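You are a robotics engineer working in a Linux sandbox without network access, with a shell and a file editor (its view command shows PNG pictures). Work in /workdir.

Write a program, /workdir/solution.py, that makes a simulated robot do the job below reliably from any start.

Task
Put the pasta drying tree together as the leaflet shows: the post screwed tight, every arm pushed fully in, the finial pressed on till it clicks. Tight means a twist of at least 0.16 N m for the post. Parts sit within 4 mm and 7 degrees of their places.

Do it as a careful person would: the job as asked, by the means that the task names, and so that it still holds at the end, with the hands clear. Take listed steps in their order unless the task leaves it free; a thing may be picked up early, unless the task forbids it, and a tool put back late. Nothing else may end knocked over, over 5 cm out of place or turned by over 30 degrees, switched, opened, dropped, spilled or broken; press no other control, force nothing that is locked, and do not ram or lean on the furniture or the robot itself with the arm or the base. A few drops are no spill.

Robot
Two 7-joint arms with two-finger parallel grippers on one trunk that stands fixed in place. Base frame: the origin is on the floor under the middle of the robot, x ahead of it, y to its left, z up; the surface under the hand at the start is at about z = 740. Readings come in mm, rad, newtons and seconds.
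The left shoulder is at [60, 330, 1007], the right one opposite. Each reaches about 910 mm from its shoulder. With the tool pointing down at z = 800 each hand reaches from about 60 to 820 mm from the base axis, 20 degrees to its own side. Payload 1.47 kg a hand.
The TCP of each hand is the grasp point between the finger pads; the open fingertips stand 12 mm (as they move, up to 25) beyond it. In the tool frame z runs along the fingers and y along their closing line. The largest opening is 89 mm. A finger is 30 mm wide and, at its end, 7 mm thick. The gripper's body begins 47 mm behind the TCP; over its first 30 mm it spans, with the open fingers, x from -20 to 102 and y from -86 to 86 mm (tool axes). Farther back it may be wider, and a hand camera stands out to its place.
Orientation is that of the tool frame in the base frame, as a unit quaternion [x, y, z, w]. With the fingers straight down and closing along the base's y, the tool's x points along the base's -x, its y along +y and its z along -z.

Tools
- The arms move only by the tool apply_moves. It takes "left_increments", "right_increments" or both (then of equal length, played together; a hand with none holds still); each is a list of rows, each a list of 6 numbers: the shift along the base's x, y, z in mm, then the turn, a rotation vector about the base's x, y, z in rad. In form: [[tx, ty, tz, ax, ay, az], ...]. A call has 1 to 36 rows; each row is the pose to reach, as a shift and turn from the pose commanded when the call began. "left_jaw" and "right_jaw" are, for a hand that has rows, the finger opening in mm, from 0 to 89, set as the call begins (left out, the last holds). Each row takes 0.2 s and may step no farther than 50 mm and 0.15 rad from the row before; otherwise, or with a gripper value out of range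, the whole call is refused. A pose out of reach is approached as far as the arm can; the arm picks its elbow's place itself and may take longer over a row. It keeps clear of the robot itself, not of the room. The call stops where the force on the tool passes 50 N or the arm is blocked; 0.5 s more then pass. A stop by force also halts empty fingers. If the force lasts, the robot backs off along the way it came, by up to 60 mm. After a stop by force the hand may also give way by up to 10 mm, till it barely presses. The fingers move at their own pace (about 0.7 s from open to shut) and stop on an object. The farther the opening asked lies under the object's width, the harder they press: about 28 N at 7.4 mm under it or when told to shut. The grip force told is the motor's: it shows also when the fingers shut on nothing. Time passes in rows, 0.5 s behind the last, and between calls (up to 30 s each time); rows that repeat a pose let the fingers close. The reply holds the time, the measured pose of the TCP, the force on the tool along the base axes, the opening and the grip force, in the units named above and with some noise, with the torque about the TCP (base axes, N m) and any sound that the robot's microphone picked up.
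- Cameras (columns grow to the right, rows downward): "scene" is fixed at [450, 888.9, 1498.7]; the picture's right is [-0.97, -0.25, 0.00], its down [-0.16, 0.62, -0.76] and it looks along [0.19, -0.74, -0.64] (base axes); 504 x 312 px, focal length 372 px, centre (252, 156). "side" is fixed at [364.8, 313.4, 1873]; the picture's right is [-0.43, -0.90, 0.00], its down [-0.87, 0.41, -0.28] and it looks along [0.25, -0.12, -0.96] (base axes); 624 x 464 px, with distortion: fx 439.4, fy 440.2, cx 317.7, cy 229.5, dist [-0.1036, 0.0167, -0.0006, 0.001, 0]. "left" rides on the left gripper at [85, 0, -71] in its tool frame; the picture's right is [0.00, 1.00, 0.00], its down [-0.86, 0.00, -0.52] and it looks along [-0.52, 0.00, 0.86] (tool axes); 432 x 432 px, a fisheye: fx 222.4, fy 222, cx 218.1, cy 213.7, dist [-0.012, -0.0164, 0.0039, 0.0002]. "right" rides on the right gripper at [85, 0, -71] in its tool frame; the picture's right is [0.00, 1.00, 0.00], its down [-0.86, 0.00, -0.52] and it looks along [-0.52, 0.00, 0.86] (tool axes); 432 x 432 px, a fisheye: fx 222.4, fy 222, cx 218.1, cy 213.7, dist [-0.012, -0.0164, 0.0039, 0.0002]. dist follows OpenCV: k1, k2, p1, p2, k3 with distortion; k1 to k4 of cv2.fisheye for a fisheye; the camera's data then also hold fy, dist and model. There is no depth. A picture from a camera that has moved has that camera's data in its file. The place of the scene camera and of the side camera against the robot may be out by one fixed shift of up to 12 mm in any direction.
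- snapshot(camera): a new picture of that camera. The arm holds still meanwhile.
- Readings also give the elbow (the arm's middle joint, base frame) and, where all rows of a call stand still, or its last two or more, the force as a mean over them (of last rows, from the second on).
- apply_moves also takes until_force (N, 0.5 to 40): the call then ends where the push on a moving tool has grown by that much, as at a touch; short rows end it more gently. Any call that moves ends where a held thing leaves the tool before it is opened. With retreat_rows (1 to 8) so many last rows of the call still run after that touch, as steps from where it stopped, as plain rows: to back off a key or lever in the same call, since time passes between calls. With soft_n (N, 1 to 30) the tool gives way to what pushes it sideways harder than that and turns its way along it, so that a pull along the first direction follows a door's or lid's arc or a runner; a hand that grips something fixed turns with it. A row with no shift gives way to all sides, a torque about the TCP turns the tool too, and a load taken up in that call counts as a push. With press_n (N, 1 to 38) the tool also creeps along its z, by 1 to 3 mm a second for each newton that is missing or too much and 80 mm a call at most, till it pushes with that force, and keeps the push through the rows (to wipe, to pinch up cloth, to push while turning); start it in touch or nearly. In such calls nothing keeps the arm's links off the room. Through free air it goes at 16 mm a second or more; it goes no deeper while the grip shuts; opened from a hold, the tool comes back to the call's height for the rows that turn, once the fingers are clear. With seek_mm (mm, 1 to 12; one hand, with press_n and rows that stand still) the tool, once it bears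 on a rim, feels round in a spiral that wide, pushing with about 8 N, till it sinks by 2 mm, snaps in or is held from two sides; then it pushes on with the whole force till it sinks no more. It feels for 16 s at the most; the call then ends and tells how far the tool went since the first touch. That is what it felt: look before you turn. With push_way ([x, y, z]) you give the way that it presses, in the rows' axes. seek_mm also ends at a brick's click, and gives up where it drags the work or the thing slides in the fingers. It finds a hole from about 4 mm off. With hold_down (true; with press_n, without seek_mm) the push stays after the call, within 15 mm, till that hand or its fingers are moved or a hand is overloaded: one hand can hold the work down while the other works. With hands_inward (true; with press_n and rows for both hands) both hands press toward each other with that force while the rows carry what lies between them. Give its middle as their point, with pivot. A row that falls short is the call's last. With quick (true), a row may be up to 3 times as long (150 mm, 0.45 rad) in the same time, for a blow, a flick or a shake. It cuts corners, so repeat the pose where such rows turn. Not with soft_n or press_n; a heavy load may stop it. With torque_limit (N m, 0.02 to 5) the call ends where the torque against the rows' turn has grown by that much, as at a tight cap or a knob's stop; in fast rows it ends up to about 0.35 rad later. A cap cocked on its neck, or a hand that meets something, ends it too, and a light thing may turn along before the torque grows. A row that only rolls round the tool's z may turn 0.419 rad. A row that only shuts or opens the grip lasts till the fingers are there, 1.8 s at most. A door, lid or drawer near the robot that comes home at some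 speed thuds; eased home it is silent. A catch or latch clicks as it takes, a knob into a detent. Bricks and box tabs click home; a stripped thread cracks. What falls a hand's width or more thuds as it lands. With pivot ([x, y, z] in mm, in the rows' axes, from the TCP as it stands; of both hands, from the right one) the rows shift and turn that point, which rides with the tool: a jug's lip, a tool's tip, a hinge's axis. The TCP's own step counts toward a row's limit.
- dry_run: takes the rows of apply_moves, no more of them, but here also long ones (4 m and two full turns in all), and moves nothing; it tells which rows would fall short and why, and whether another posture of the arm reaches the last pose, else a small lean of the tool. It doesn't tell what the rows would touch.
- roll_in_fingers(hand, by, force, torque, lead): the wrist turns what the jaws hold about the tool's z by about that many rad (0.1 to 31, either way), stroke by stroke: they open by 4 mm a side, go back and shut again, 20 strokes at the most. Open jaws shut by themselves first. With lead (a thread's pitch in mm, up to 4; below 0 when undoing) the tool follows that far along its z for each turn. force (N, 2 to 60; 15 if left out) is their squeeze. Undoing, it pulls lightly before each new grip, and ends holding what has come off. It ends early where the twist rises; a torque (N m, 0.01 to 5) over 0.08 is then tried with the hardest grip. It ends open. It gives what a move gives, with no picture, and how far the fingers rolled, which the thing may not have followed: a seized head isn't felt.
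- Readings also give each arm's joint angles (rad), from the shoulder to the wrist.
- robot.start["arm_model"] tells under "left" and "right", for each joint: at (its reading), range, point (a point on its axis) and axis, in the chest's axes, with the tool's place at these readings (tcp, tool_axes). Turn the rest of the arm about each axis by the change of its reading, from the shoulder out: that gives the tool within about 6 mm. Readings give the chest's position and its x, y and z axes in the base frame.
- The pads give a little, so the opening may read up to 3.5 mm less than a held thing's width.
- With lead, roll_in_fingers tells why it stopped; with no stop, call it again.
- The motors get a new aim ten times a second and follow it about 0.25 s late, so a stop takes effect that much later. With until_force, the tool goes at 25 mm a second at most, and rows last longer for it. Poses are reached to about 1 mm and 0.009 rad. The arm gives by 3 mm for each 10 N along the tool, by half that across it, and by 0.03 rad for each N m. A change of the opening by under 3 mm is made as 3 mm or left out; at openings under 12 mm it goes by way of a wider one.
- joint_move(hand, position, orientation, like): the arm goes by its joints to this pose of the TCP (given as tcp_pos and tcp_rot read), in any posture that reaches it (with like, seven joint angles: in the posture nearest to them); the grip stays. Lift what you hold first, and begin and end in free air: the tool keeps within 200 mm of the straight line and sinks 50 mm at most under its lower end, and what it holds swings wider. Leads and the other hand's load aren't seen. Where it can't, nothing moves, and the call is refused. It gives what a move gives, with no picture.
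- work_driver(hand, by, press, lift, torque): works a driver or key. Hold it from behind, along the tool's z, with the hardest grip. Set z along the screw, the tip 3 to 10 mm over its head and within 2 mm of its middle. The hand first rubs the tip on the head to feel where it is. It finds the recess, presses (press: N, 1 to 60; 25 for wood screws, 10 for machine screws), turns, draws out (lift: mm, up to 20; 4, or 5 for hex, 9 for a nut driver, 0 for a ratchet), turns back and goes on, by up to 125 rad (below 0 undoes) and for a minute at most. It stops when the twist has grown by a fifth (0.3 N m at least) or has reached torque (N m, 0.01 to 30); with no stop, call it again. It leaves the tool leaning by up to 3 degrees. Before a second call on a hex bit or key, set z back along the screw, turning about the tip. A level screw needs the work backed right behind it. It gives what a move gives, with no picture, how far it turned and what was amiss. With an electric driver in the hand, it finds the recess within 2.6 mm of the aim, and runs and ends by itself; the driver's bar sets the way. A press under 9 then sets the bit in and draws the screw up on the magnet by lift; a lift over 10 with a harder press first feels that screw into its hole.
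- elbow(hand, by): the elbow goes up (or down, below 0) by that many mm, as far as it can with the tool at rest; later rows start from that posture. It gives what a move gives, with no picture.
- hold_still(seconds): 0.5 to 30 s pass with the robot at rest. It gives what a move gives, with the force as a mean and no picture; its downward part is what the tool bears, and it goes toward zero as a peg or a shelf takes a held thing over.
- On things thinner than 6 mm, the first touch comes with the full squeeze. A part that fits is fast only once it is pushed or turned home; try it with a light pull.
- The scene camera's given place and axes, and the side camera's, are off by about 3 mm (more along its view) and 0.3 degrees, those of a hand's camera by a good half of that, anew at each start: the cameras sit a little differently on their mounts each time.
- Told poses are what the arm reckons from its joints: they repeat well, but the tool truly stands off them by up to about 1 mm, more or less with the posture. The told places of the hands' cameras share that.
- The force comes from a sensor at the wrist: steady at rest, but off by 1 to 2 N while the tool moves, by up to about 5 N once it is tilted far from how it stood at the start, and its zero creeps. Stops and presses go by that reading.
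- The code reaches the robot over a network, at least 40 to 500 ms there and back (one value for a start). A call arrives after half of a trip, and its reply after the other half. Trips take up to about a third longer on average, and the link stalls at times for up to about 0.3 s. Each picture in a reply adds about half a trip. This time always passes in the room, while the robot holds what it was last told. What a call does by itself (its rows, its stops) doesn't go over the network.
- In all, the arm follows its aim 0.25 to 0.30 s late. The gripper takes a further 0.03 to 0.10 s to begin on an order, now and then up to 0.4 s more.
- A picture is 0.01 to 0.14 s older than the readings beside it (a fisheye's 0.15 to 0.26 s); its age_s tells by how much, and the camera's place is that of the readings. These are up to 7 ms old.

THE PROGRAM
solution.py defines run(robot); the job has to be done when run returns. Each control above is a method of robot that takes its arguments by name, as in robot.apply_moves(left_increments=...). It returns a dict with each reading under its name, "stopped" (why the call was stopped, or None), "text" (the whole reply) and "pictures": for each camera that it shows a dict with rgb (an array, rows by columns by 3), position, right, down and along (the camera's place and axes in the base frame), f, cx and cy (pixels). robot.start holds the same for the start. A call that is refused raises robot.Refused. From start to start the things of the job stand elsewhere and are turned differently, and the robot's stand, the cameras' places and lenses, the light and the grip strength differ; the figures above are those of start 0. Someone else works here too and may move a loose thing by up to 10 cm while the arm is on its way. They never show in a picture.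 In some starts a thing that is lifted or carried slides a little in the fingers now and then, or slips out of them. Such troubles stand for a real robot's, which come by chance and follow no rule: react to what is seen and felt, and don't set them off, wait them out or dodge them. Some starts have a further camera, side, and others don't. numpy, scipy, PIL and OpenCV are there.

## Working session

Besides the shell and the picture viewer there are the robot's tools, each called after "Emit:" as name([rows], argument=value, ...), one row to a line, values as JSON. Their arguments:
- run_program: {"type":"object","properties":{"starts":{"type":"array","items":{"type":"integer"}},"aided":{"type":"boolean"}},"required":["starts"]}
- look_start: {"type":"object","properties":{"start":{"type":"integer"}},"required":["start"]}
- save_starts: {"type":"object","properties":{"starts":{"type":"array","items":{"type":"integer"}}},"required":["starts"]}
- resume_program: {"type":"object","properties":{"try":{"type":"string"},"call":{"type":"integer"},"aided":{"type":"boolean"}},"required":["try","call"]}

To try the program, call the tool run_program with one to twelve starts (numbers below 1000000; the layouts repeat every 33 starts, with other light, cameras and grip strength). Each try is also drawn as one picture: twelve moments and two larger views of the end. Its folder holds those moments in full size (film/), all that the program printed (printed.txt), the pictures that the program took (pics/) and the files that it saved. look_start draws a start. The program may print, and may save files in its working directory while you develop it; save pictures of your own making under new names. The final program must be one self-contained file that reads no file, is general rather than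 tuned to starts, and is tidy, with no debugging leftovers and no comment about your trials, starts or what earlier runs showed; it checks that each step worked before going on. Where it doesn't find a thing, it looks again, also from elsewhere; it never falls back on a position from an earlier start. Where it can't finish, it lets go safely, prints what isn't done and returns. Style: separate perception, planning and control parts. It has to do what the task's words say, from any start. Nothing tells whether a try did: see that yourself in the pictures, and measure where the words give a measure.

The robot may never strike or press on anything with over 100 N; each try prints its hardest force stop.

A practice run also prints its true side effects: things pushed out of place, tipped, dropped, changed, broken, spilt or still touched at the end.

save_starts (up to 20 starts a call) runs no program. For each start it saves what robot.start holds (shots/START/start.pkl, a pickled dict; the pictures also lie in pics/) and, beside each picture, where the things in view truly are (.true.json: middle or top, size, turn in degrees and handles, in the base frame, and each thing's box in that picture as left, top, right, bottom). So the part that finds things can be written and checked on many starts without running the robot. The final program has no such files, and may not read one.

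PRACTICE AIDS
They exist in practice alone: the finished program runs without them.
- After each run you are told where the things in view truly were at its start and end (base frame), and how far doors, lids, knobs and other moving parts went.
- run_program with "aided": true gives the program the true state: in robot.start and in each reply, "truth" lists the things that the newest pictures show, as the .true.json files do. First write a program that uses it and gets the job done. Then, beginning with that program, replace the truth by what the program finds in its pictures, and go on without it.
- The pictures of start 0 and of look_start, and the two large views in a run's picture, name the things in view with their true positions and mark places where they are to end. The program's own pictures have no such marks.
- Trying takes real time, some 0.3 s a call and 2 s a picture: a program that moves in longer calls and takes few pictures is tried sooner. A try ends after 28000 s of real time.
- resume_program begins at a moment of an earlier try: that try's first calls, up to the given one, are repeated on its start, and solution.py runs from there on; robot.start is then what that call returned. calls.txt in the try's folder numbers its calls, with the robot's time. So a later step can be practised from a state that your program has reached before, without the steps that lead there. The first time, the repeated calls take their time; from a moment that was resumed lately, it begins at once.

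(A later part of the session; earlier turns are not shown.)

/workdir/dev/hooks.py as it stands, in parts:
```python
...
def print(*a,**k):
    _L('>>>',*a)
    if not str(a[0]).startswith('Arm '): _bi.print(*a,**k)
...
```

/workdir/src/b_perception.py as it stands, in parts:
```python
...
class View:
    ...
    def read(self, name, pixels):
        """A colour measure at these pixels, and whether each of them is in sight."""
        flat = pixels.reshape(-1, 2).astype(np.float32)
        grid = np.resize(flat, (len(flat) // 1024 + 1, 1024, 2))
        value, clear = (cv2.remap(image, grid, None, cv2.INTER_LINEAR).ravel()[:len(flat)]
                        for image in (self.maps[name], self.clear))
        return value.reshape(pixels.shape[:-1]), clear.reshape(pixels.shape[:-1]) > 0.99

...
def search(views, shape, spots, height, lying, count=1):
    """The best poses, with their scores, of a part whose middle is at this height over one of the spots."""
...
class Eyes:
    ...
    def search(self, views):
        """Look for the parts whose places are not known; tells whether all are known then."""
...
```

```bash
cd /workdir; ls runs | tail -9; grep -n "slipped" -B22 runs/023_start29/log.txt | cut -c1-190 | tail -60
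```

```text
022_start11
023_start1
023_start10
023_start11
023_start12
023_start29
023_start4
023_start6
023_start8
31-[15 30]   L 8 [528.3  21.3 949.8] F [ 0.4 -0.2 -0.3] Tz -0.01 w 26.1  
32-[16 30]   snap left
33-[16 30]     fit base share 1.00 moved [ 2.1 -1.3  0. ] turn 0.0 at [532.4  18.6 740. ] ERR [ 0.4 -0.4  0. ]
34-[16 30] site [532.4  18.6 740. ] -> [532.4  18.6 740. ] [] True
35-[16 30] == shift
36-[16 30] GRASP left post [853.5 -30.6 761. ] tilt 45 drop 15 sense 1 cost 3.4
37-[17 36]   L J [780.1  25.  952.6] F [ 0.1 -0.2 -0.3] Tz -0.05 w 26.1   Jerr 0.04
38-[18 37]   L 1 [780.   25.1 952.3] F [ 0.3 -0.3  0. ] Tz -0.06 w 86.2  
39-[19 37]   snap left
40-[19 37]     fit post share 1.00 moved [ 3.5 -1.5  0. ] turn 0.3 at [815.8  20.7 761. ] ERR [ 0.7 -1.3  0. ]
41-[19 37]     fit post share 0.74 moved [ 3.1 -1.8  0. ] turn 0.3 at [882.9 -66.3 761. ] ERR [-14.   17.7   0. ]
42-[19 37]     fit post share 0.45 moved [-2.  5.  0.] turn 0.1 at [892.6 -78.4 761. ] ERR [-4.5  5.5  0. ]
43-[20 40]   L 8 [827.3  -7.4 823.7] F [ 0.2 -0.4 -0.1] Tz -0.05 w 86.2  
44-[21 40]   snap left
45-[21 40]     fit post share 1.00 moved [-0.4 -0.6  0. ] turn 0.2 at [815.4  20.1 761. ] ERR [ 0.5 -1.8  0. ]
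46-[21 40]     fit post share 0.80 moved [-0.2 -0.4  0. ] turn 0.2 at [882.8 -66.8 761. ] ERR [-14.3  17.1   0. ]
47-[21 40]     fit post share 0.39 moved [-4.6  5.4  0. ] turn 0.2 at [893.1 -79.9 761. ] ERR [-4.  4.  0.]
48-[22 41]   L 2 [826.7  -7.6 823.9] F [ 0.2  0.  -0.3] Tz -0.08 w 86.2  
49-[23 45]   L 16 [843.7 -19.6 773.1] F [ 0.2 -0.1  0. ] Tz -0.07 w 86.2 until_=4  
50-[24 47]   L 1 [844.1 -19.3 775.5] F [0.2 0.9 2.4] Tz -0.04 w 35.9  
51-[25 48]   L 2 [843.4 -20.  791. ] F [ 0.5 -0.3 -0.9] Tz -0.06 w 35.9  
52-[26 50]   L 9 [787.7  19.4 932.8] F [ 0.1 -0.2  0. ] Tz -0.06 w 0.0 STOP stopped in row 7 (left hand): the held thing left the tool; the comman HEARD thud
53:[26 50] >>> Setback: the post slipped out of the fingers.
--
513-[356 620] >>> Arm 7 is in its hole.
514-[356 620] == fit_arm
515-[356 620] GRASP left arm [544.2 285.7 760. ] tilt 45 drop 11 sense -1 cost 0.9
516-[357 622]   L J [511.6 336.4 842.8] F [-0.4  0.  -0.3] Tz -0.04 w 29.6   Jerr 0.01
517-[358 623]   L 2 [514.9 331.  827. ] F [-0.2 -0.2  0. ] Tz -0.04 w 29.6  
518-[359 623]   snap left
519-[359 623]     fit arm share 0.99 moved [ 0.6 -3.1  0. ] turn 0.1 at [588.5 215.6 760. ] ERR [ 0.7 -1.5  0. ]
520-[360 624]   L 2 [515.  327.3 827.2] F [-0.3  0.  -0.3] Tz -0.04 w 29.6  
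521-[361 628]   L 16 [526.4 309.8 777.4] F [-0.2 -0.2 -0.1] Tz -0.04 w 29.6 until_=4  
522-[362 630]   L 1 [526.3 309.9 777.4] F [ 0.  -0.1 -0.2] Tz -0.06 w 11.7  
523-[363 631]   L 2 [526.7 310.8 795.1] F [-0.4 -0.1 -0.3] Tz -0.03 w 11.7  
524-[364 632]   L 4 [510.9 336.4 843.3] F [-0.4 -0.1 -0.4] Tz -0.03 w 11.7  
525-[365 635]   L J [ 629.7  311.3 1040.8] F [-0.2  0.1  0.4] Tz -0.01 w 11.7   Jerr 0.04
526-[366 636]   R 1 [ 531.9   16.3 1047. ] F [0.1 0.5 0.5] Tz -0.02 w 60.1  
527-[367 636]   snap right
528-[367 636]     fit head share 0.88 moved [-0.3 -0.1  0. ] turn 0.0 at [532.2  17.8 876. ] ERR [ 0.2 -1.2  0. ]
529-[368 637]   R 2 [ 531.5   16.4 1048.7] F [0.3 0.3 0.3] Tz -0.04 w 60.1  
530-[369 639]   R 7 [ 532.1   15.9 1050.2] F [-0.2  0.6  0.4] Tz -0.03 w 60.5  
531-[370 641]   R 1 [ 531.7   16.3 1049.4] F [0.  0.7 0.5] Tz -0.03 w 42.1  
532-[371 645]   R 13 [ 531.6   16.3 1049.6] F [-1.2  2.2  0.6] Tz -0.01 w 42.1  
533-[372 646]   R 1 [ 531.7   16.1 1049.6] F [-1.9  2.3  4.6] Tz 0.0 w 42.1  
534-[373 648]   L 7 [ 587.   187.6 1040.9] F [-0.2 -0.1  0. ] Tz -0.01 w 0.0 STOP stopped in row 7 (left hand): the held thing left the tool; the comman HEARD thud
535:[373 648] >>> Setback: the arm slipped out of the fingers.
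```

```bash
cd /workdir; grep -n -v "^\[[0-9 ]*\]   [LR] [0-9]" runs/023_start8/log.txt | cut -c1-190 | sed -n 1,150p
```

```text
1:[0 0] == take_stock
2:[1 4]   L J [ 353.4  290.3 1145.3] F [-0.2  0.5  0.1] Tz -0.05 w 88.7   Jerr 0.01
3:[2 8]   R J [ 353.3 -290.6 1145.1] F [0.1 0.2 0.7] Tz -0.01 w 88.7   Jerr 0.01
4:[3 8]   snap left
5:[3 8]     mount [-0.7  1.   2.1] 0.71
6:[4 8]   snap right
7:[4 8]     mount [-0.   2.6  2.6] 0.92
8:[4 8]     edges [ 342. 1050.    0.]
9:[4 8]     leaflet (array([802., 366., 740.]), np.float64(0.11344640137963143))
10:[4 8]     find base 753 | 1.93 [482.7 158.1] ERR [1.7 1.1 0. ]
11:[4 8]     find head 826 | 1.69 [ 536.8 -106.7] ERR [ 0.8 -0.7  0. ]
12:[4 8]     find post 761 | 1.78 [699.5 247.1] ERR [2.5 0.1 0. ]
13:[4 8]     find arm 760 | 1.97 [ 655.8 -154.9] ERR [-0.2 -0.9  0. ] | 1.97 [ 699.6 -158.9] ERR [-0.4  0.1  0. ] | 1.97 [ 743.1 -163.5] ERR [0.1 0.5 0. ] | 1.96 [ 612.5 -149.4] ERR [ 0.5 -0
14:[4 8]     find finial 758 | 1.52 [449.4 -64.5] ERR [1.4 0.5 0. ]
15:[4 8] == stand_post
16:[4 8] site [482.7 158.1 740. ] -> [470.  90. 740.] [] True
17:[4 8] GRASP left base [482.7 158.1 753. ] tilt 0 drop 7.5 sense 0 cost 0.2
18:[5 14]   L J [482.7 158.1 950.6] F [-0.2  0.2  0.1] Tz 0.0 w 88.7   Jerr 0.08
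20:[7 16]   snap left
21:[7 16]     fit base share 1.00 moved [-0.3 -0.8  0. ] turn 0.0 at [482.4 157.4 740. ] ERR [1.4 0.4 0. ]
23:[9 18]   snap left
24:[9 18]     fit base share 1.00 moved [ 0.1 -0.3  0. ] turn 0.0 at [482.4 157.1 740. ] ERR [1.4 0.1 0. ]
31:[16 32]   snap left
32:[16 32]     fit base share 1.00 moved [-0.1  0.9  0. ] turn 0.0 at [470.2  90.8 740. ] ERR [1.2 0.8 0. ]
33:[16 32] site [470.2  90.8 740. ] -> [470.2  90.8 740. ] [] True
34:[16 32] == shift
35:[16 32] GRASP left post [699.5 247.1 761. ] tilt 0 drop 15 sense 1 cost 0.3
36:[17 35]   L J [687.9 246.4 950.8] F [-0.3 -0.2  0. ] Tz -0.01 w 26.0   Jerr 0.01
38:[19 37]   snap left
39:[19 37]     fit post share 0.96 moved [-0.1  0.6  0. ] turn 0.0 at [632.4 247.8 761. ] ERR [2.4 0.7 0. ]
40:[19 37]     fit post share 0.79 moved [-0.8  0.6  0. ] turn 0.0 at [741.7 247.7 761. ] ERR [-22.3   0.7   0. ]
41:[19 37]     fit post share 0.36 moved [-1.   0.4  0. ] turn 0.2 at [765.5 247.5 761. ] ERR [1.5 0.7 0. ]
43:[21 40]   snap left
44:[21 40]     fit post share 0.98 moved [-0.4 -0.4  0. ] turn 0.0 at [632.  247.4 761. ] ERR [2.  0.3 0. ]
45:[21 40]     fit post share 0.84 moved [-0.3 -0.5  0. ] turn 0.1 at [742.1 247.2 761. ] ERR [-21.9   0.4   0. ]
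46:[21 40]     fit post share 0.35 moved [-1.2 -0.4  0. ] turn 0.1 at [765.2 247.3 761. ] ERR [1.2 0.3 0. ]
52:[27 53]   L J [483.6 369.1 933.4] F [-0.1  0.1 -1.1] Tz 0.0 w 35.5   Jerr 0.07
58:[32 63] GRASP left post [480. 380. 761.] tilt 45 drop 15 sense -1 cost 1.0
59:[33 69]   L J [454.2 443.5 953.2] F [-0.6  1.   0.9] Tz 0.02 w 54.3   Jerr 0.03
61:[35 70]   snap left
62:[35 70]     fit post share 0.99 moved [15.2  3.8  0. ] turn 0.2 at [520.6 321.8 761. ] ERR [ 1.5 -0.1  0. ]
63:[35 70]     fit post share 0.81 moved [16.   3.4  0. ] turn 0.4 at [479.7 423.1 761. ] ERR [ 10.8 -23.    0. ]
64:[35 70]     fit post share 0.43 moved [12.8  2.5  0. ] turn 2.5 at [467.4 444.5 761. ] ERR [ 1.5 -0.3  0. ]
66:[37 72]   snap left
67:[37 72]     fit post share 1.00 moved [-0.2  0.1  0. ] turn 0.0 at [520.5 321.9 761. ] ERR [ 1.3 -0.   0. ]
68:[37 72]     fit post share 0.86 moved [-0.1 -0.   0. ] turn 0.1 at [479.3 423.7 761. ] ERR [ 10.3 -22.4   0. ]
69:[37 72]     fit post share 0.40 moved [ 2.5 -5.8  0. ] turn 0.2 at [472.8 440.2 761. ] ERR [ 3.7 -6.   0. ]
75:[43 88]   L J [476.1 101.2 986.9] F [-0.9  0.9 -0.4] Tz 0.12 w 35.9   Jerr 0.06
76:[44 88]   snap left
77:[44 88]     fit base share 1.00 moved [ 0.  -0.6  0. ] turn 0.0 at [470.2  90.2 740. ] ERR [1.2 0.2 0. ]
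80:[47 91]   snap left
81:[47 91]     fit post share 0.82 moved [-0.4 -1.  -0.4] turn 0.7 at [469.8  89.2 805.3] ERR [ 0.2 -0.2 -1.7]
82:[47 91]     fit base share 1.00 moved [-0.2  0.5  0. ] turn 0.0 at [470.   90.6 740. ] ERR [1.  0.6 0. ]
83:[47 91]     fit finial share 0.81 moved [-0.9  0.7  0. ] turn 0.0 at [448.4 -63.7 740. ] ERR [0.4 1.3 0. ]
84:[47 91]     find finial 758 | 1.01 [449.3 -61.6] ERR [1.3 3.4 0. ]
87:[49 95]     short 10.9 post
90:[51 97]     short 10.8 post
93:[53 100]     short 10.9 post
96:[55 102]     short 10.8 post
99:[57 105]     short 10.8 post
102:[59 107]     short 11.1 post
105:[61 110]     short 10.9 post
108:[63 112]     short 10.9 post
111:[65 115]     short 10.9 post
114:[67 118]     short 10.8 post
117:[70 120]   snap left
118:[70 120]     fit post share 0.49 moved [ 0.2 -0.1 -1.5] turn 0.5 at [468.4  89.6 804.5] ERR [0.3 0.4 9.5]
119:[70 120]     fit base share 1.00 moved [-0.4  0.8  0. ] turn 0.0 at [469.6  91.4 740. ] ERR [1.6 0.4 0. ]
120:[70 120]     fit finial share 0.82 moved [-0.4 -1.   0. ] turn 0.0 at [448.1 -64.7 740. ] ERR [0.1 0.3 0. ]
121:[70 120]     find finial 758 | 1.09 [448.5 -64.1] ERR [0.5 0.9 0. ]
124:[72 124]     short 10.7 post
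127:[74 126]     short 10.7 post
130:[76 129]     short 10.9 post
133:[78 131]     short 10.9 post
136:[80 134]     short 10.6 post
139:[82 136]     short 11.3 post
142:[84 139]     short 11.0 post
145:[86 141]     short 10.9 post
148:[88 144]     short 10.7 post
151:[90 146]     short 10.9 post
154:[93 148]   snap left
155:[93 148]     fit post share 0.51 moved [ 0.2 -0.1 -1.4] turn 0.3 at [468.9  90.3 804.8] ERR [-0.   0.4  9.8]
156:[93 148]     fit base share 1.00 moved [-1.8  2.5  0. ] turn 0.0 at [467.9  93.9 740. ] ERR [ 0.9 -0.1  0. ]
157:[93 148]     fit finial share 0.82 moved [-0.5 -0.3  0. ] turn 0.0 at [448.1 -64.4 740. ] ERR [0.1 0.6 0. ]
158:[93 148]     find finial 758 | 1.03 [448.5 -63.5] ERR [0.5 1.5 0. ]
161:[95 152]     short 9.6 post
164:[97 155]     short 9.7 post
167:[99 158]     short 9.4 post
170:[101 160]     short 9.6 post
173:[103 163]     short 9.4 post
176:[105 166]     short 9.6 post
179:[107 168]     short 9.9 post
182:[109 171]     short 9.5 post
185:[111 174]     short 9.9 post
188:[113 177]     short 9.7 post
190:[114 178] >>> Setback: the post does not go onto its pin.
191:[114 178] == take_stock
193:[116 180]   snap left
194:[117 180]   snap right
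195:[117 180] == stand_post
196:[117 180] site [467.9  93.9 740. ] -> [467.9  93.9 740. ] [] True
197:[118 182]   L J [474.4 105.4 989.1] F [-0.7  0.5 -0.3] Tz 0.1 w 35.5   Jerr 0.0
198:[119 182]   snap left
199:[119 182]     fit base share 1.00 moved [-0.9  3.3  0. ] turn 0.0 at [467.   97.1 740. ] ERR [1.  0.1 0. ]
202:[122 185]   snap left
203:[122 185]     fit post share 0.62 moved [-0.1  0.1 -1.3] turn 0.5 at [466.6  96.7 804.4] ERR [ 0.3 -0.7  8.4]
204:[122 185]     fit base share 1.00 moved [-0.2  0.2  0. ] turn 0.0 at [466.7  97.3 740. ] ERR [0.7 0.3 0. ]
205:[122 185]     fit finial share 0.86 moved [-0.3 -0.4  0. ] turn 0.0 at [447.7 -64.7 740. ] ERR [-0.3  0.3  0. ]
208:[124 189]     short 8.1 post
211:[126 193]     short 8.3 post
214:[128 196]     short 8.4 post
217:[130 199]     short 8.3 post
220:[132 202]     short 8.2 post
223:[134 205]     short 8.7 post
226:[136 208]     short 8.3 post
229:[138 211]     short 8.6 post
232:[140 214]     short 8.6 post
235:[142 216]     short 8.6 post
238:[145 218]   snap left
239:[145 218]     fit post share 0.59 moved [ 0.5  0.1 -1.4] turn 0.6 at [466.7  97.4 804.6] ERR [ 0.1 -0.2  6.6]
240:[145 218]     fit base share 1.00 moved [0.8 2.5 0. ] turn 0.0 at [467.5  99.8 740. ] ERR [1.5 0.8 0. ]
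241:[145 218]     fit finial share 0.87 moved [0.4 0.2 0. ] turn 0.0 at [448.1 -64.6 740. ] ERR [0.1 0.4 0. ]
244:[147 223]     short 6.9 post
247:[149 226]     short 7.2 post
250:[151 229]     short 7.4 post
253:[153 232]     short 7.2 post
256:[155 236]     short 7.4 post
259:[157 239]     short 7.0 post
262:[159 242]     short 7.2 post
265:[161 245]     short 7.7 post
268:[163 248]     short 7.4 post
271:[165 252]     short 7.6 post
274:[168 254]   snap left
275:[168 254]     fit post share 0.64 moved [ 0.3  1.1 -1.7] turn 1.3 at [466.9 100.  803.9] ERR [ 0.1 -0.2  4.9]
276:[168 254]     fit base share 1.00 moved [-1.4  3.4  0. ] turn 0.0 at [466.1 103.2 740. ] ERR [1.1 0.2 0. ]
277:[168 254]     fit finial share 0.85 moved [-0.2  0.8  0. ] turn 0.0 at [447.9 -63.8 740. ] ERR [-0.1  1.2  0. ]
278:[168 254]     find finial 758 | 1.08 [447.8 -63.5] ERR [-0.2  1.5  0. ]
281:[170 258]     short 5.6 post
284:[172 262]     short 5.7 post
287:[174 265]     short 5.5 post
290:[176 269]     short 5.5 post
293:[178 271]     short 12.7 post
296:[180 274]     short 12.9 post
299:[182 276]     short 12.4 post
302:[184 278]     short 12.2 post
305:[186 281]     short 12.3 post
308:[188 283]     short 12.5 post
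310:[189 284] >>> Setback: the post does not go onto its pin.
311:[189 284] == take_stock
313:[191 286]   snap left
```

```bash
cd /workdir; cat > dev/slips.py <<'E'
import re,glob,sys
for f in sorted(glob.glob('/workdir/runs/0[12][0-9]_start*/log.txt')+glob.glob('/workdir/runs/0[3-9][0-9]_start*/log.txt')):
    if f.split('/')[-2]<(sys.argv[1] if len(sys.argv)>1 else '018'): continue
    L=open(f).read().split('\n')
    for i,l in enumerate(L):
        m=re.search(r'the (\w+) slipped',l)
        if m and '>>>' in l:
            pos=re.search(r'\] +([LR] \w+) (\[.*?\])',L[i-1])
            nxt=[x for x in L[i:i+200] if 'triangulated '+m[1] in x or 'GRASP' in x]
            print(f.split('/')[-2],l.split(']')[0]+']',m[1],pos and pos[1],pos and pos[2],'->',re.sub(r'^\[.*?\] *','',nxt[0])[:75] if nxt else None)
E
python3 dev/slips.py; sed -n 76,90p runs/023_start8/log.txt | cut -c1-170; grep -n -v "^\[[0-9 ]*\]   [LR] [0-9]" runs/023_start8/log.txt | cut -c1-170 | grep -v "fit finial\|find finial\|snap\| [LR] J" | sed -n '118,150p'
```

```text
020_start0 [248 460] arm R 4 [ 656.2 -325.9  843.5] -> triangulated arm [ 647.7 -304.8  757.4] [-28.8  94.5 -15.5] ERR [ 0.7  0.2 
020_start15 [27 52] post L 9 [662.6 184.2 884.2] -> triangulated post [677.4 239.8 761. ] [99.9 -4.1  0. ] ERR [-0.6 -0.2  0. ]
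020_start15 [62 121] post L 9 [558.1 209.8 895.3] -> triangulated post [608.8 210.5 761. ] [-97.4  22.5   0. ] ERR [-0.2 -0.5  0
020_start15 [262 477] arm R J [ 744.4 -369.5  843.3] -> triangulated arm [ 727.5 -366.   758.8] [ 2.7 98.5 17. ] ERR [ 0.5 -0.  -1.
020_start29 [26 52] post L 9 [799.4  11.  903.5] -> None
020_start3 [29 59] post L 8 [666.5 318.  884.3] -> triangulated post [672.4 334.5 761. ] [-30.6 -95.2   0. ] ERR [ 1.4 -1.5  0
020_start3 [308 594] arm L 7 [457.4 251.7 976.9] -> triangulated arm [435.8 244.5 753.3] [-25.5  96.1  10.6] ERR [-1.2 -1.5 -0.
023_start1 [129 245] arm L 4 [633.7 302.6 843.9] -> triangulated arm [628.2 292.6 759.1] [60.8 77.9 15.6] ERR [ 1.2 -0.4 -0.9]
023_start29 [26 50] post L 9 [787.7  19.4 932.8] -> triangulated post [796.9  -0.3 761. ] [ 81.  -58.7   0. ] ERR [ 0.9 -2.3  0
023_start29 [373 648] arm L 7 [ 587.   187.6 1040.9] -> None
023_start8 [214 321] post L 7 [467.4 118.6 886. ] -> triangulated post [ 503.3 -129.4  761. ] [-27.7  96.1   0. ] ERR [-7.7 23.6
023_start8 [411 662] arm R J [ 562.  -187.4  952.8] -> triangulated arm [ 572.3 -250.7  746. ] [-25.1  96.8   0. ] ERR [-0.7 -0.7 
023_start8 [584 943] arm R J [ 587.6 -186.4 1006.1] -> triangulated arm [ 385.7 -207.5  746. ] [25.1 96.8  0. ] ERR [-1.3  0.5  0.
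[44 88]   snap left
[44 88]     fit base share 1.00 moved [ 0.  -0.6  0. ] turn 0.0 at [470.2  90.2 740. ] ERR [1.2 0.2 0. ]
[45 89]   L 2 [476.6 101.7 987. ] F [-0.7  0.8 -0.5] Tz 0.12 w 35.9  
[46 91]   L 7 [476.6 101.2 867.8] F [-0.6  0.7 -0.5] Tz 0.1 w 35.9  
[47 91]   snap left
[47 91]     fit post share 0.82 moved [-0.4 -1.  -0.4] turn 0.7 at [469.8  89.2 805.3] ERR [ 0.2 -0.2 -1.7]
[47 91]     fit base share 1.00 moved [-0.2  0.5  0. ] turn 0.0 at [470.   90.6 740. ] ERR [1.  0.6 0. ]
[47 91]     fit finial share 0.81 moved [-0.9  0.7  0. ] turn 0.0 at [448.4 -63.7 740. ] ERR [0.4 1.3 0. ]
[47 91]     find finial 758 | 1.01 [449.3 -61.6] ERR [1.3 3.4 0. ]
[48 92]   L 2 [475.9 101.9 867.9] F [-0.6  0.7 -0.3] Tz 0.1 w 35.9  
[49 95]   L 26 [475.8 102.3 844.4] F [-0.7  1.   0.7] Tz 0.08 w 35.5 until_=4 STOP stopped in row 8 (left hand): the force on the tool changed by as much 
[49 95]     short 10.9 post
[50 96]   L 2 [475.8 102.1 844.5] F [-3.  -0.2  1.4] Tz 0.06 w 35.5  
[51 97]   L 21 [475.8 102.2 844.5] F [-1.4  0.2  1. ] Tz 0.08 w 35.5 until_=4 STOP stopped in row 4 (left hand): the force on the tool changed by as much 
[51 97]     short 10.8 post
333:[204 304]     fit post share 1.00 moved [-0.4 -0.2  0. ] turn 0.0 at [467.8 474.8 761. ] ERR [1.  1.1 0. ]
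334:[204 304]     fit post share 0.82 moved [-0.2  0.3  0. ] turn 0.0 at [456.8 365.9 761. ] ERR [ 3.5 25.5  0. ]
335:[204 304]     fit post share 0.39 moved [0.7 8.  0. ] turn 0.1 at [455.3 349.6 761. ] ERR [1.9 9.3 0. ]
344:[212 318]     fit base share 1.00 moved [1.5 2.6 0. ] turn 0.0 at [467.6 105.8 740. ] ERR [ 1.6 -0.2  0. ]
347:[214 321] >>> Setback: the post slipped out of the fingers.
348:[214 321] == take_stock
354:[219 327]     find post 761 | 1.82 [ 511.5 -153.6] ERR [ 0.5 -0.6  0. ]
355:[219 327]     find post 807 | 0.92 [497.6 -99. ] ERR [-13.4  54.   46. ]
356:[219 327] == inspect
362:[224 335]     fit post share 1.00 moved [-1.4  1.3  0. ] turn 0.1 at [491.4 -87.9 761. ] ERR [-1.   0.7  0. ]
363:[224 335]     fit post share 0.99 moved [-1.6  1.3  0. ] turn 0.1 at [ 521.9 -193.6  761. ] ERR [-7.7 23.8  0. ]
364:[224 335]     fit post share 0.57 moved [-4.   8.9  0. ] turn 0.2 at [ 526.2 -209.1  761. ] ERR [-3.2  8.3  0. ]
365:[224 335]     fit post share 0.90 moved [-0.  -0.2 -0.2] turn 0.1 at [ 521.9 -193.8  760.8] ERR [-7.7 23.6 -0.3]
366:[224 335]     fit post share 0.90 moved [-2.7  0.1 -7.2] turn 0.0 at [ 521.9 -193.8  760.8] ERR [-7.7 23.6 -0.3]
367:[224 335]     fit post share 0.90 moved [ -5.3   0.3 -14.2] turn 0.1 at [ 521.9 -193.8  760.8] ERR [-7.7 23.6 -0.2]
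368:[224 335]     fit post share 0.48 moved [ -8.9   2.9 -21.8] turn 5.6 at [ 520.9 -191.5  760.2] ERR [-6.  26.3  5.2]
369:[224 335]     fit post share 0.23 moved [ -8.6  -2.4 -24.5] turn 11.4 at [ 523.8 -197.1  764.5] ERR [ 0.1 20.6 15.4]
370:[224 335]     fit post share 0.17 moved [ 0.4 -1.4 -9.1] turn 2.9 at [ 535.5 -196.3  786.9] ERR [ 4.4 20.5 22.9]
371:[224 335]     triangulated post [ 503.3 -129.4  761. ] [-27.7  96.1   0. ] ERR [-7.7 23.6  0. ]
372:[224 335] == stand_post
373:[224 335] site [467.6 105.8 740. ] -> [467.6 105.8 740. ] [] True
374:[224 335] == shift
375:[224 335] GRASP right post [ 503.3 -129.4  761. ] tilt 60 drop 15 sense 1 cost 4.3
378:[226 341]     fit post share 0.77 moved [1. 4. 0.] turn 0.2 at [ 522.9 -189.8  761. ] ERR [-6.6 27.6  0. ]
379:[226 341]     fit post share 0.92 moved [1.9 2.2 0. ] turn 0.3 at [493.3 -85.9 761. ] ERR [0.6 2.7 0. ]
380:[226 341]     fit post share 0.57 moved [ 5.4 -9.6  0. ] turn 0.3 at [490.1 -74.6 761. ] ERR [-2.6 13.9  0. ]
381:[226 341] >>> Setback: the post has to be taken in another way.
382:[226 341] == take_stock
386:[229 345] == stand_post
387:[229 345] site [467.6 105.8 740. ] -> [467.6 105.8 740. ] [] True
388:[229 345] == shift
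389:[229 345] GRASP right post [ 511.6 -150.3  761. ] tilt 25 drop 15 sense -1 cost 4.0
392:[231 351]     fit post share 1.00 moved [-1.5 -2.2  0. ] turn 0.2 at [491.8 -88.  761. ] ERR [-0.7  0.6  0. ]
```

```bash
cd /workdir; grep -n "next hole is not\|did not get hold" -B26 runs/023_start8/log.txt | cut -c1-170
```

```text
820-[526 850]   L 2 [723.1 457.8 795.7] F [-0.2  0.7  0.6] Tz 0.02 w 11.6  
821-[527 852]   L 4 [714.3 483.7 843.7] F [-0.4  0.7  0.6] Tz 0.05 w 11.6  
822-[528 854]   L J [ 382.8  401.4 1008.9] F [-0.3  0.5  0.8] Tz 0.04 w 11.6   Jerr 0.0
823-[529 855]   R 1 [ 469.5  101.1 1048.1] F [-0.3  0.   0. ] Tz 0.0 w 60.4  
824-[530 855]   snap right
825-[530 855]     fit head share 0.80 moved [0.7 2.3 0. ] turn 0.0 at [470.7 107.2 876. ] ERR [-0.3 -2.8  0. ]
826-[531 857]   R 2 [ 473.3  103.8 1050.5] F [-0.6  0.   0.1] Tz 0.0 w 60.4  
827-[532 859]   R 8 [ 473.   103.8 1050.3] F [-0.5  0.1  0.2] Tz 0.01 w 60.4  
828-[533 861]   R 1 [ 473.1  103.8 1050.7] F [-0.5  0.   0.2] Tz 0.01 w 42.0  
829-[534 864]   R 14 [ 472.7  105.  1052.1] F [-0.6  2.   2.4] Tz 0.05 w 42.0  
830-[535 865]   R 1 [ 472.9  104.9 1052.1] F [-0.7  2.1  5.3] Tz 0.03 w 42.0  
831-[536 867]   L 7 [ 419.9  278.  1008.4] F [-0.4  0.7  0.6] Tz 0.04 w 11.6  
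832-[537 869]   L 4 [ 429.1  246.9 1008.5] F [-0.4  0.6  0.6] Tz 0.05 w 11.6  
833-[538 869]   snap left
834-[538 869]     fit head share 0.30 moved [3.6 1.1 0. ] turn 0.0 at [474.3 108.2 876. ] ERR [-1.7  3.2 -2. ]
835-[538 869]     fit arm share 1.00 moved [ 0.3  0.8 -0. ] turn 0.2 at [461.2 139.4 991.1] ERR [ 0.5 -0.9 -0.6]
836-[538 869]     hole 5 turn 6.7 rise -1.5 share 0.65
837-[539 870]   L 3 [ 412.6  241.4 1008.5] F [-0.2  0.5  0.4] Tz 0.03 w 11.6  
838-[540 874]   L 28 [ 420.4  223.4 1008.4] F [-0.4  0.5  0.6] Tz 0.04 w 11.6 until_=5 STOP stopped in row 13 (left hand): the force on the tool changed by as muc 
839-[540 874]     short 23.5 arm
840-[541 875]   L 5 [ 421.5  222.  1009.1] F [-3.2  5.4  1.4] Tz -0.02 w 11.6 press_=7  
841-[542 876]   L 3 [ 413.7  238.5 1007.7] F [-0.2  0.5  0.7] Tz 0.02 w 11.6  
842-[543 876]   snap left
843-[543 876]     fit head share 0.27 moved [3.7 1.6 0. ] turn 0.0 at [474.4 108.7 876. ] ERR [-1.6  3.7 -2. ]
844-[543 876]     fit arm share 1.00 moved [-0.1 -0.  -0.1] turn 0.1 at [458.3 135.5 991. ] ERR [ 0.7 -0.1 -0.2]
845-[543 876]     hole 5 turn -2.8 rise -1.3 share 0.43
846:[543 876] >>> Setback: the next hole is not where it should be.
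--
1036-[663 1061]     fit arm share 0.00 moved [0. 0. 0.] turn 0.0 at [484.2 124.8 975.5] ERR [-0.3  3.4 -1.1]
1037-[663 1061]     protrusion 4 0.0
1038-[663 1061]     fit arm share 1.00 moved [ 0.5 -1.5  0.1] turn 0.3 at [482.2 106.9 959.6] ERR [ 1.7  0.4 -1.1]
1039-[663 1061]     protrusion 3 -1.6
1040-[663 1061]     fit arm share 1.00 moved [-0.4 -0.4  0. ] turn 0.7 at [470.4 114.5 991.5] ERR [ 0.7  0.9 -1.1]
1041-[663 1061]     protrusion 5 -0.5
1042-[663 1061]     fit arm share 1.00 moved [ 0.  -0.5 -0. ] turn 0.5 at [ 477.2  125.3 1023.5] ERR [ 0.3  2.2 -1.2]
1043-[663 1061]     protrusion 7 0.5
1044-[663 1061]     fit arm share 1.00 moved [ 0.3  0.3 -0. ] turn 1.5 at [475.3 109.6 911.5] ERR [ 0.8 -0.  -0.2]
1045-[663 1061]     protrusion 0 0.4
1046-[663 1061]     fit arm share 0.98 moved [ 1.2 -0.8  0. ] turn 2.5 at [ 488.4  111.7 1007.5] ERR [ 2.3  2.1 -1.1]
1047-[663 1061]     protrusion 6 -1.4
1048-[663 1061]     fit arm share 0.93 moved [-1.1 -0.3 -0. ] turn 0.9 at [487.1 119.3 927.5] ERR [ 2.   2.1 -0.2]
1049-[663 1061]     protrusion 1 1.1
1050-[663 1061] == fit_finial
1051-[663 1061] GRASP right finial [450.2 -64.6 758. ] tilt 15 drop 11 sense 0 cost 0.8
1052-[664 1065]   L J [ 353.5  290.9 1145.1] F [ 0.  -0.1  0.2] Tz 0.02 w 0.0   Jerr 0.01
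1053-[665 1067]   R J [ 322.4 -168.7  919.3] F [-0.6 -0.4  0.4] Tz -0.03 w 0.0   Jerr 0.01
1054-[666 1069]   R J [444.1 -75.3 842.7] F [-0.1 -0.4  0.6] Tz 0.01 w 0.0   Jerr 0.03
1055-[667 1070]   R 1 [443.9 -75.3 842.7] F [-0.3 -0.3  0.4] Tz 0.0 w 56.0  
1056-[668 1071]   R 2 [444.  -74.4 830.8] F [-0.4 -0.2  0.3] Tz -0.01 w 56.0  
1057-[669 1071]   snap right
1058-[669 1071]     fit finial share 0.98 moved [-2.1  0.6  0. ] turn 0.0 at [448.1 -64.  740. ] ERR [0.1 1.  0. ]
1059-[670 1072]   R 2 [442.6 -73.9 831.1] F [-0.3 -0.1  0.2] Tz 0.0 w 56.0  
1060-[671 1076]   R 15 [445.6 -68.  780.4] F [-0.4 -0.1  0.2] Tz -0.01 w 56.0 until_=4  
1061-[672 1078]   R 1 [445.6 -68.  780.5] F [-0.4 -0.1  0.2] Tz -0.01 w 0.0  
1062:[672 1078] >>> Setback: the right hand did not get hold of the finial.
```

```bash
cd /workdir; sed -n '1063,1200p' runs/023_start8/log.txt | cut -c1-170 | grep -v "snap" | head -70; grep -n "fit head" runs/023_start8/log.txt | cut -c1-140 | awk 'NR%2==0' | head -40
```

```text
[672 1078] == take_stock
[673 1079]   R 1 [445.6 -68.  780.5] F [-0.3  0.   0.5] Tz -0.01 w 50.0  
[674 1080]   R 4 [442.8 -73.8 830.7] F [-0.2  0.   0.2] Tz 0.0 w 50.0  
[675 1081]   R 2 [443.1 -75.7 842.8] F [-0.4  0.   0. ] Tz -0.01 w 50.0  
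[676 1084]   R J [ 415.2 -356.1 1051.5] F [-0.5 -0.1 -0.2] Tz 0.04 w 50.0   Jerr 0.01
[677 1085]   R J [ 353.5 -290.4 1145.2] F [-0.5 -0.1  0.3] Tz 0.02 w 50.0   Jerr 0.01
[679 1085]     find finial 758 | 1.52 [372.4  -6.6] ERR [ 1.4 -0.6  0. ]
[679 1085]     armpattern 60 was 60 [0.2 0.4 0.2 0.3 0.6 0.2 0.1 0.1]
[679 1085] == fit_finial
[679 1085] GRASP left finial [372.4  -6.6 758. ] tilt -35 drop 11 sense 0 cost 2.0
[680 1090]   L J [ 321.2   16.9 1002.8] F [-0.2 -1.2 -2.1] Tz 0.01 w 0.0   Jerr 0.1
[681 1092]   L J [360.  -28.8 843.3] F [ 0.  -0.9 -1.6] Tz 0.03 w 0.0   Jerr 0.04
[682 1093]   L 1 [360.2 -28.6 843.8] F [-0.1 -0.7 -1.5] Tz 0.02 w 56.0  
[683 1094]   L 2 [362.1 -25.1 831.8] F [-0.2 -0.6 -1.4] Tz 0.0 w 56.0  
[684 1094]     fit finial share 0.82 moved [-0.7  0.8  0. ] turn 0.0 at [371.7  -5.8 740. ] ERR [0.7 0.2 0. ]
[684 1094]     find finial 758
[685 1095]   L 2 [360.7 -24.7 832. ] F [-0.1 -0.8 -1.4] Tz 0.02 w 56.0  
[686 1099]   L 15 [369.4 -10.4 781.6] F [-0.3 -0.7 -1.4] Tz 0.01 w 56.0 until_=4  
[687 1100]   L 1 [369.3 -10.6 781.7] F [-0.2 -0.7 -1.3] Tz 0.0 w 31.5  
[688 1101]   L 2 [368.5 -10.9 799.8] F [-0.1 -0.8 -1.8] Tz 0.03 w 31.5  
[689 1103]   L 4 [359.4 -28.8 844.2] F [-0.2 -0.9 -1.6] Tz 0.03 w 31.5  
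[690 1105]   L J [ 263.2   86.4 1124.3] F [-0.2 -0.9 -1.6] Tz 0.02 w 31.5   Jerr 0.03
[691 1107]   L J [ 478.3  110.8 1117.8] F [-0.3 -0.6 -2.3] Tz -0.03 w 31.5   Jerr 0.01
[693 1110]   L 2 [ 479.3  111.9 1117.9] F [-0.5 -0.5 -2.1] Tz -0.06 w 31.5  
[694 1111]   L 4 [ 479.6  156.9 1109.6] F [-0.2 -1.3 -2. ] Tz -0.03 w 31.5  
[695 1111]     fit finial share 0.35 moved [-0.  -2.7 -0.5] turn 0.5 at [ 479.4  159.5 1067.4] ERR [ 0.5 -2.4 -0.6]
[695 1111]     fit head share 0.96 moved [ 0.  -3.4  0. ] turn 0.0 at [479.5 113.7 876. ] ERR [ 0.5 -0.3  0. ]
[696 1113]   L 4 [ 479.3  108.5 1108.9] F [ 0.  -0.7 -1.9] Tz -0.01 w 31.5  
[697 1116]   L 26 [ 479.7  108.  1088.1] F [-0.2 -0.8 -1.8] Tz -0.01 w 31.5 until_=4 STOP stopped in row 13 (left hand): the force on the tool changed by as muc 
[697 1116]     short 8.4 finial
[698 1117]   L 2 [ 479.4  109.1 1093.9] F [-0.1 -0.9 -2.2] Tz -0.02 w 31.5  
[699 1121]   L 22 [ 479.   108.8 1081.2] F [-0.2 -0.9 -0.8] Tz -0.01 w 31.5 until_=4 STOP stopped in row 16 (left hand): the force on the tool changed by as muc 
[699 1121]     short 1.5 finial
[700 1123] >>> The finial has clicked.
[701 1124]   L 1 [ 479.4  108.8 1080. ] F [-0.2 -1.  -1.8] Tz -0.01 w 50.4  
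[702 1126]   L 3 [ 479.1  102.1 1096.8] F [-0.4 -1.  -2.1] Tz -0.04 w 50.4  
[703 1126]   L 2 [ 479.5  101.1 1103.7] F [-0.2 -0.7 -2. ] Tz -0.02 w 50.4  
[704 1128]   L 2 [ 479.7   96.6 1119.2] F [-0.2 -1.  -2. ] Tz -0.03 w 50.4  
[704 1128] == look_over
[705 1129]   L 1 [ 479.7   96.5 1119.2] F [-0.2 -1.  -1.8] Tz -0.03 w 0.0  
[706 1130]   R 1 [ 353.5 -290.1 1145.4] F [-0.3 -0.1  0.3] Tz 0.02 w 0.0  
[707 1132]   L J [ 418.1  153.8 1162.1] F [-0.1 -0.8 -1.4] Tz -0.03 w 0.0   Jerr 0.04
[708 1134]   L J [ 505.8  174.2 1132.9] F [-0.5 -0.1 -0.1] Tz 0.05 w 0.0   Jerr 0.05
[710 1136]   L J [ 505.7  103.  1132.9] F [-0.1 -0.1  0. ] Tz 0.03 w 0.0   Jerr 0.01
[711 1136]     fit base share 1.00 moved [-0.4  0.3  0. ] turn 0.0 at [478.8 114.2 740. ] ERR [-0.2  0.2  0. ]
[711 1136]     armpattern 60 was 60 [0.6 0.4 0.5 0.5 0.6 0.1 0.1 0.2]
[711 1136]     fit arm share 1.00 moved [ 0. -0. -0.] turn 1.2 at [471.1 118.7 943.5] ERR [-1.6  0.2 -0.1]
[711 1136]     protrusion 2 0.0
[711 1136]     fit arm share 1.00 moved [0.5 0.9 0. ] turn 1.1 at [484.  122.8 975.5] ERR [ 0.8  0.6 -1.1]
[711 1136]     protrusion 4 -1.0
[711 1136]     fit arm share 1.00 moved [ 0.3 -0.9  0. ] turn 0.6 at [481.4 104.6 959.5] ERR [ 0.8 -1.9 -1.1]
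[711 1136]     protrusion 3 -0.9
[711 1136]     fit arm share 1.00 moved [-0.8 -0.3  0. ] turn 0.9 at [469.3 111.7 991.5] ERR [-1.5 -0.5 -1.1]
[711 1136]     protrusion 5 -0.8
[711 1136]     fit arm share 1.00 moved [-0.5  1.1  0. ] turn 0.1 at [ 476.   124.  1023.5] ERR [-0.3  0.7 -1.1]
[711 1136]     protrusion 7 -1.1
[711 1136]     fit arm share 0.00 moved [-0.1 -0.2  0. ] turn 1.1 at [474.3 106.2 911.5] ERR [-0.5 -2.3 -0.1]
[711 1136]     protrusion 0 0.0
[711 1136]     fit arm share 1.00 moved [ 0.6 -0.4  0. ] turn 1.1 at [ 487.3  109.3 1007.5] ERR [ 1.3 -1.  -1.1]
[711 1136]     protrusion 6 -0.7
[711 1136]     fit arm share 1.00 moved [-1.  -0.3 -0. ] turn 1.3 at [486.4 116.4 927.5] ERR [ 1.1 -0.1 -0.2]
[711 1136]     protrusion 1 1.1
[711 1136] == finish
[712 1140]   L J [ 354.   289.6 1144.8] F [-0.1  0.   0. ] Tz 0.01 w 0.0   Jerr 0.01
[712 1140] >>> The tree is put together.
506:[317 514]     fit head share 0.84 moved [1.8 2.6 0. ] turn 0.0 at [ 573.3 -110.6  740. ] ERR [1.3 0.4 0. ]
547:[347 565]     fit head share 0.89 moved [-0.8  0.3  0. ] turn 0.0 at [466.7 108.3 876. ] ERR [0.7 1.3 0. ]
556:[353 574]     fit head share 0.93 moved [1.2 0.7 0. ] turn 0.0 at [466.4 108.6 876. ] ERR [0.4 1.6 0. ]
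595:[381 616]     fit head share 0.94 moved [1.5 1.1 0. ] turn 0.0 at [466.4 109.2 876. ] ERR [0.4 2.2 0. ]
615:[396 638]     fit head share 0.90 moved [-0.2 -0.1  0. ] turn 0.0 at [465.2 108.8 876. ] ERR [-1.8  1.8  0. ]
690:[440 716]     fit head share 0.80 moved [-0.  -0.3  0. ] turn 0.0 at [466.8 104.6 876. ] ERR [-0.2 -2.4  0. ]
710:[455 735]     fit head share 0.98 moved [0.3 0.1 0. ] turn 0.0 at [467.3 104.8 876. ] ERR [ 0.3 -1.2  0. ]
746:[480 777]     fit head share 0.94 moved [0.4 0.1 0. ] turn 0.0 at [467.1 103.9 876. ] ERR [ 0.1 -0.1 -1. ]
781:[501 809]     fit head share 0.75 moved [-0.4 -0.   0. ] turn 0.0 at [467.1 104.  876. ] ERR [ 0.1 -3.   0. ]
798:[513 828]     fit head share 0.57 moved [0.4 0.1 0. ] turn 0.0 at [470.1 104.9 876. ] ERR [ 0.1  1.9 -2. ]
834:[538 869]     fit head share 0.30 moved [3.6 1.1 0. ] turn 0.0 at [474.3 108.2 876. ] ERR [-1.7  3.2 -2. ]
861:[553 891]     fit head share 0.94 moved [ 0.  -0.4  0. ] turn 0.0 at [479.1 112.9 876. ] ERR [ 0.1 -1.1  0. ]
874:[564 904]     fit head share 0.67 moved [1.  0.3 0. ] turn 0.0 at [480.  112.4 876. ] ERR [ 1.  -1.6  0. ]
960:[611 983]     fit head share 0.94 moved [0.  0.1 0. ] turn 0.0 at [479.3 115.9 876. ] ERR [0.3 1.9 0. ]
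996:[636 1021]     fit head share 0.93 moved [0.7 0.7 0. ] turn 0.0 at [479.1 116.3 876. ] ERR [0.1 2.3 0. ]
1094:[695 1111]     fit head share 0.96 moved [ 0.  -3.4  0. ] turn 0.0 at [479.5 113.7 876. ] ERR [ 0.5 -0.3  0. ]
```

```bash
cd /workdir/dev; cat replay.py; cat rec.py; cat ed.py; cat common.py | head -40
```

```text
# python3 replay.py RUN n1 n2 ... : replays with the run's own solution.py and draws the fits made after those calls
import sys,types,cv2,numpy as np
from common import overlay,sheet
run=sys.argv[1]; want=[int(a) for a in sys.argv[2:] if a.isdigit()]; opt=dict(a.split('=') for a in sys.argv[2:] if '=' in a)
src=open(f'/workdir/runs/{run}/solution.py').read().split('exec(compile(open("/workdir/dev/hooks.py")')[0]
M=types.ModuleType('M'); sys.modules['M']=M; exec(compile(src,'sol','exec'),M.__dict__); exec(compile(open('/workdir/dev/hooks.py').read(),'hooks','exec'),M.__dict__)
M._T['logfile']='/tmp/replay.log'; ims=[]; keep=[]
def show(n,views,shape,pose,r):
    if n in want and (shape.name==opt.get('shape',shape.name)) and not M._quiet[0]:
        v=views[0]; rgb=M._T['pic']['rgb']*(0.45+0.55*v.clear[...,None]); keep.append((n,v,shape,pose,r))
        ims.append(overlay(rgb,v,[(shape,r[0],(0,255,0)),(shape,pose,(255,0,255))],int(opt.get('size',200)),int(opt.get('sc',2)),at=r[0].point(float(opt['at'])) if 'at' in opt else None))
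M._T['show']=show
job=None
try:
    job=M.Job(M._Rec(None,run,max(want))); job.work()
except SystemExit as e: print(e)
if ims: sheet(ims,int(opt.get('nc',4)))
from common import *
def load(run):
    L=[]
    with open(f'/workdir/runs/{run}/rec.pkl','rb') as f:
        try:
            while True: L.append(pickle.load(f))
        except EOFError: pass
    return L[0],L[1:]
def states(run):
    s,L=load(run); st=dict(s)
    for name,k,r,n in L:
        if isinstance(r,dict): st={**st,**r}; yield name,k,st,n
class Ed:
    def __init__(s,p): s.p='/workdir/'+p
    def __call__(s,a,b):
        t=open(s.p).read(); assert t.count(a)>=1,('MISSING',a); open(s.p,'w').write(t.replace(a,b))
A,B,C,D,E,H,M=(Ed(p) for p in ('src/a_model.py','src/b_perception.py','src/c_planning.py','src/d_control.py','src/e_task.py','dev/hooks.py','dev/mock.py'))
import os,sys,json,pickle,glob,time
import numpy as np
from PIL import Image
np.set_printoptions(precision=2,suppress=True,linewidth=200)
import types
S=types.ModuleType('S'); sys.modules['S']=S
for f in sorted(glob.glob('/workdir/src/[a-e]_*.py')): exec(compile(open(f).read(),f,'exec'),S.__dict__)
globals().update({k:v for k,v in S.__dict__.items() if not k.startswith('__')})
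def start(s): return pickle.load(open(f'/workdir/shots/{s}/start.pkl','rb'))
def things(s):
    T={}
    for f in sorted(glob.glob(f'/workdir/shots/{s}/pics/*.true.json')):
        for t in json.load(open(f))['things']: T[(t['name'],tuple(t['centre']))]=t
    return list(T.values())
def tool(d,h): return Rotation.from_quat(d[h+'_tcp_rot']).as_matrix(),np.array(d[h+'_tcp_pos'],float)
def pic(f):
    f=f.replace('.png',''); p=json.load(open(f+'.json')); p['rgb']=np.array(Image.open(f+'.png').convert('RGB')); return p
NAMES={'round tree base':BASE,'post':POST,'drilled head':HEAD,'ball finial':FINIAL,'dowel arm':DOWEL}
def tpose(t):
    sh=NAMES[t['name']]; c=np.array(t['centre'],float)
    if t['tilt']<10 and sh is not DOWEL: return Pose(at_height(c,t['foot_top_z'][0]),UP)
    a=level(np.radians(t['yaw'])); return Pose(c-a*sh.length/2,a)
def overlay(rgb,v,items,size=120,sc=3,gain=1.3,at=None):
    im=cv2.resize(np.clip(rgb*gain,0,255).astype(np.uint8),None,fx=sc,fy=sc,interpolation=cv2.INTER_CUBIC)
    for (shp,q,col) in items:
        P,N=v.contour(shp.clouds(q))
        for u in v.project(P): cv2.circle(im,tuple(((u+.5)*sc-.5).round().astype(int).tolist()),1,col,-1)
    if size is None: return im
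    shp,q,_=items[0]; c=(v.project(q.point(shp.length/2) if at is None else at)*sc).astype(int); h=size*sc//2
    im=np.pad(im,((h,h),(h,h),(0,0))); c=np.clip(c,0,[im.shape[1]-2*h,im.shape[0]-2*h]); return im[c[1]:c[1]+2*h,c[0]:c[0]+2*h]
def sheet(ims,nc,out='/workdir/v/m.png'):
    h=max(i.shape[0] for i in ims); w=max(i.shape[1] for i in ims); M=np.zeros((h*((len(ims)+nc-1)//nc),w*nc,3),np.uint8)
    for k,i in enumerate(ims): M[k//nc*h:k//nc*h+i.shape[0],k%nc*w:k%nc*w+i.shape[1]]=i
    Image.fromarray(M).save(out)
def handview(d,h,P=None):
    P=P or d['pictures'][h]; R,p=tool(d,h); e,sh=find_mount_error([(P,R,p,88.7)])
    v=View(P,R@e); v.hide_balls(place_balls(np.vstack([finger_balls(88.7),BODY_BALLS]),R,p)); return v
```

```bash
cd /workdir/dev; OMP_NUM_THREADS=1 python3 replay.py 023_start8 70 122 501 530 538 695 size=300 sc=2 nc=3 2>&1 | tail -2; python3 -c "
from PIL import Image; print(Image.open('/workdir/v/m.png').size)"; grep -c . /tmp/replay.log
```

```text
Setback: the right hand did not get hold of the finial.
replay ended
(1800, 2400)
1094
```

```bash
cd /workdir/dev; python3 -c "
from PIL import Image; im=Image.open('/workdir/v/m.png'); im.resize((1200,1600),Image.LANCZOS).save('/workdir/v/m2.png')"
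```

```text
(no output)
```

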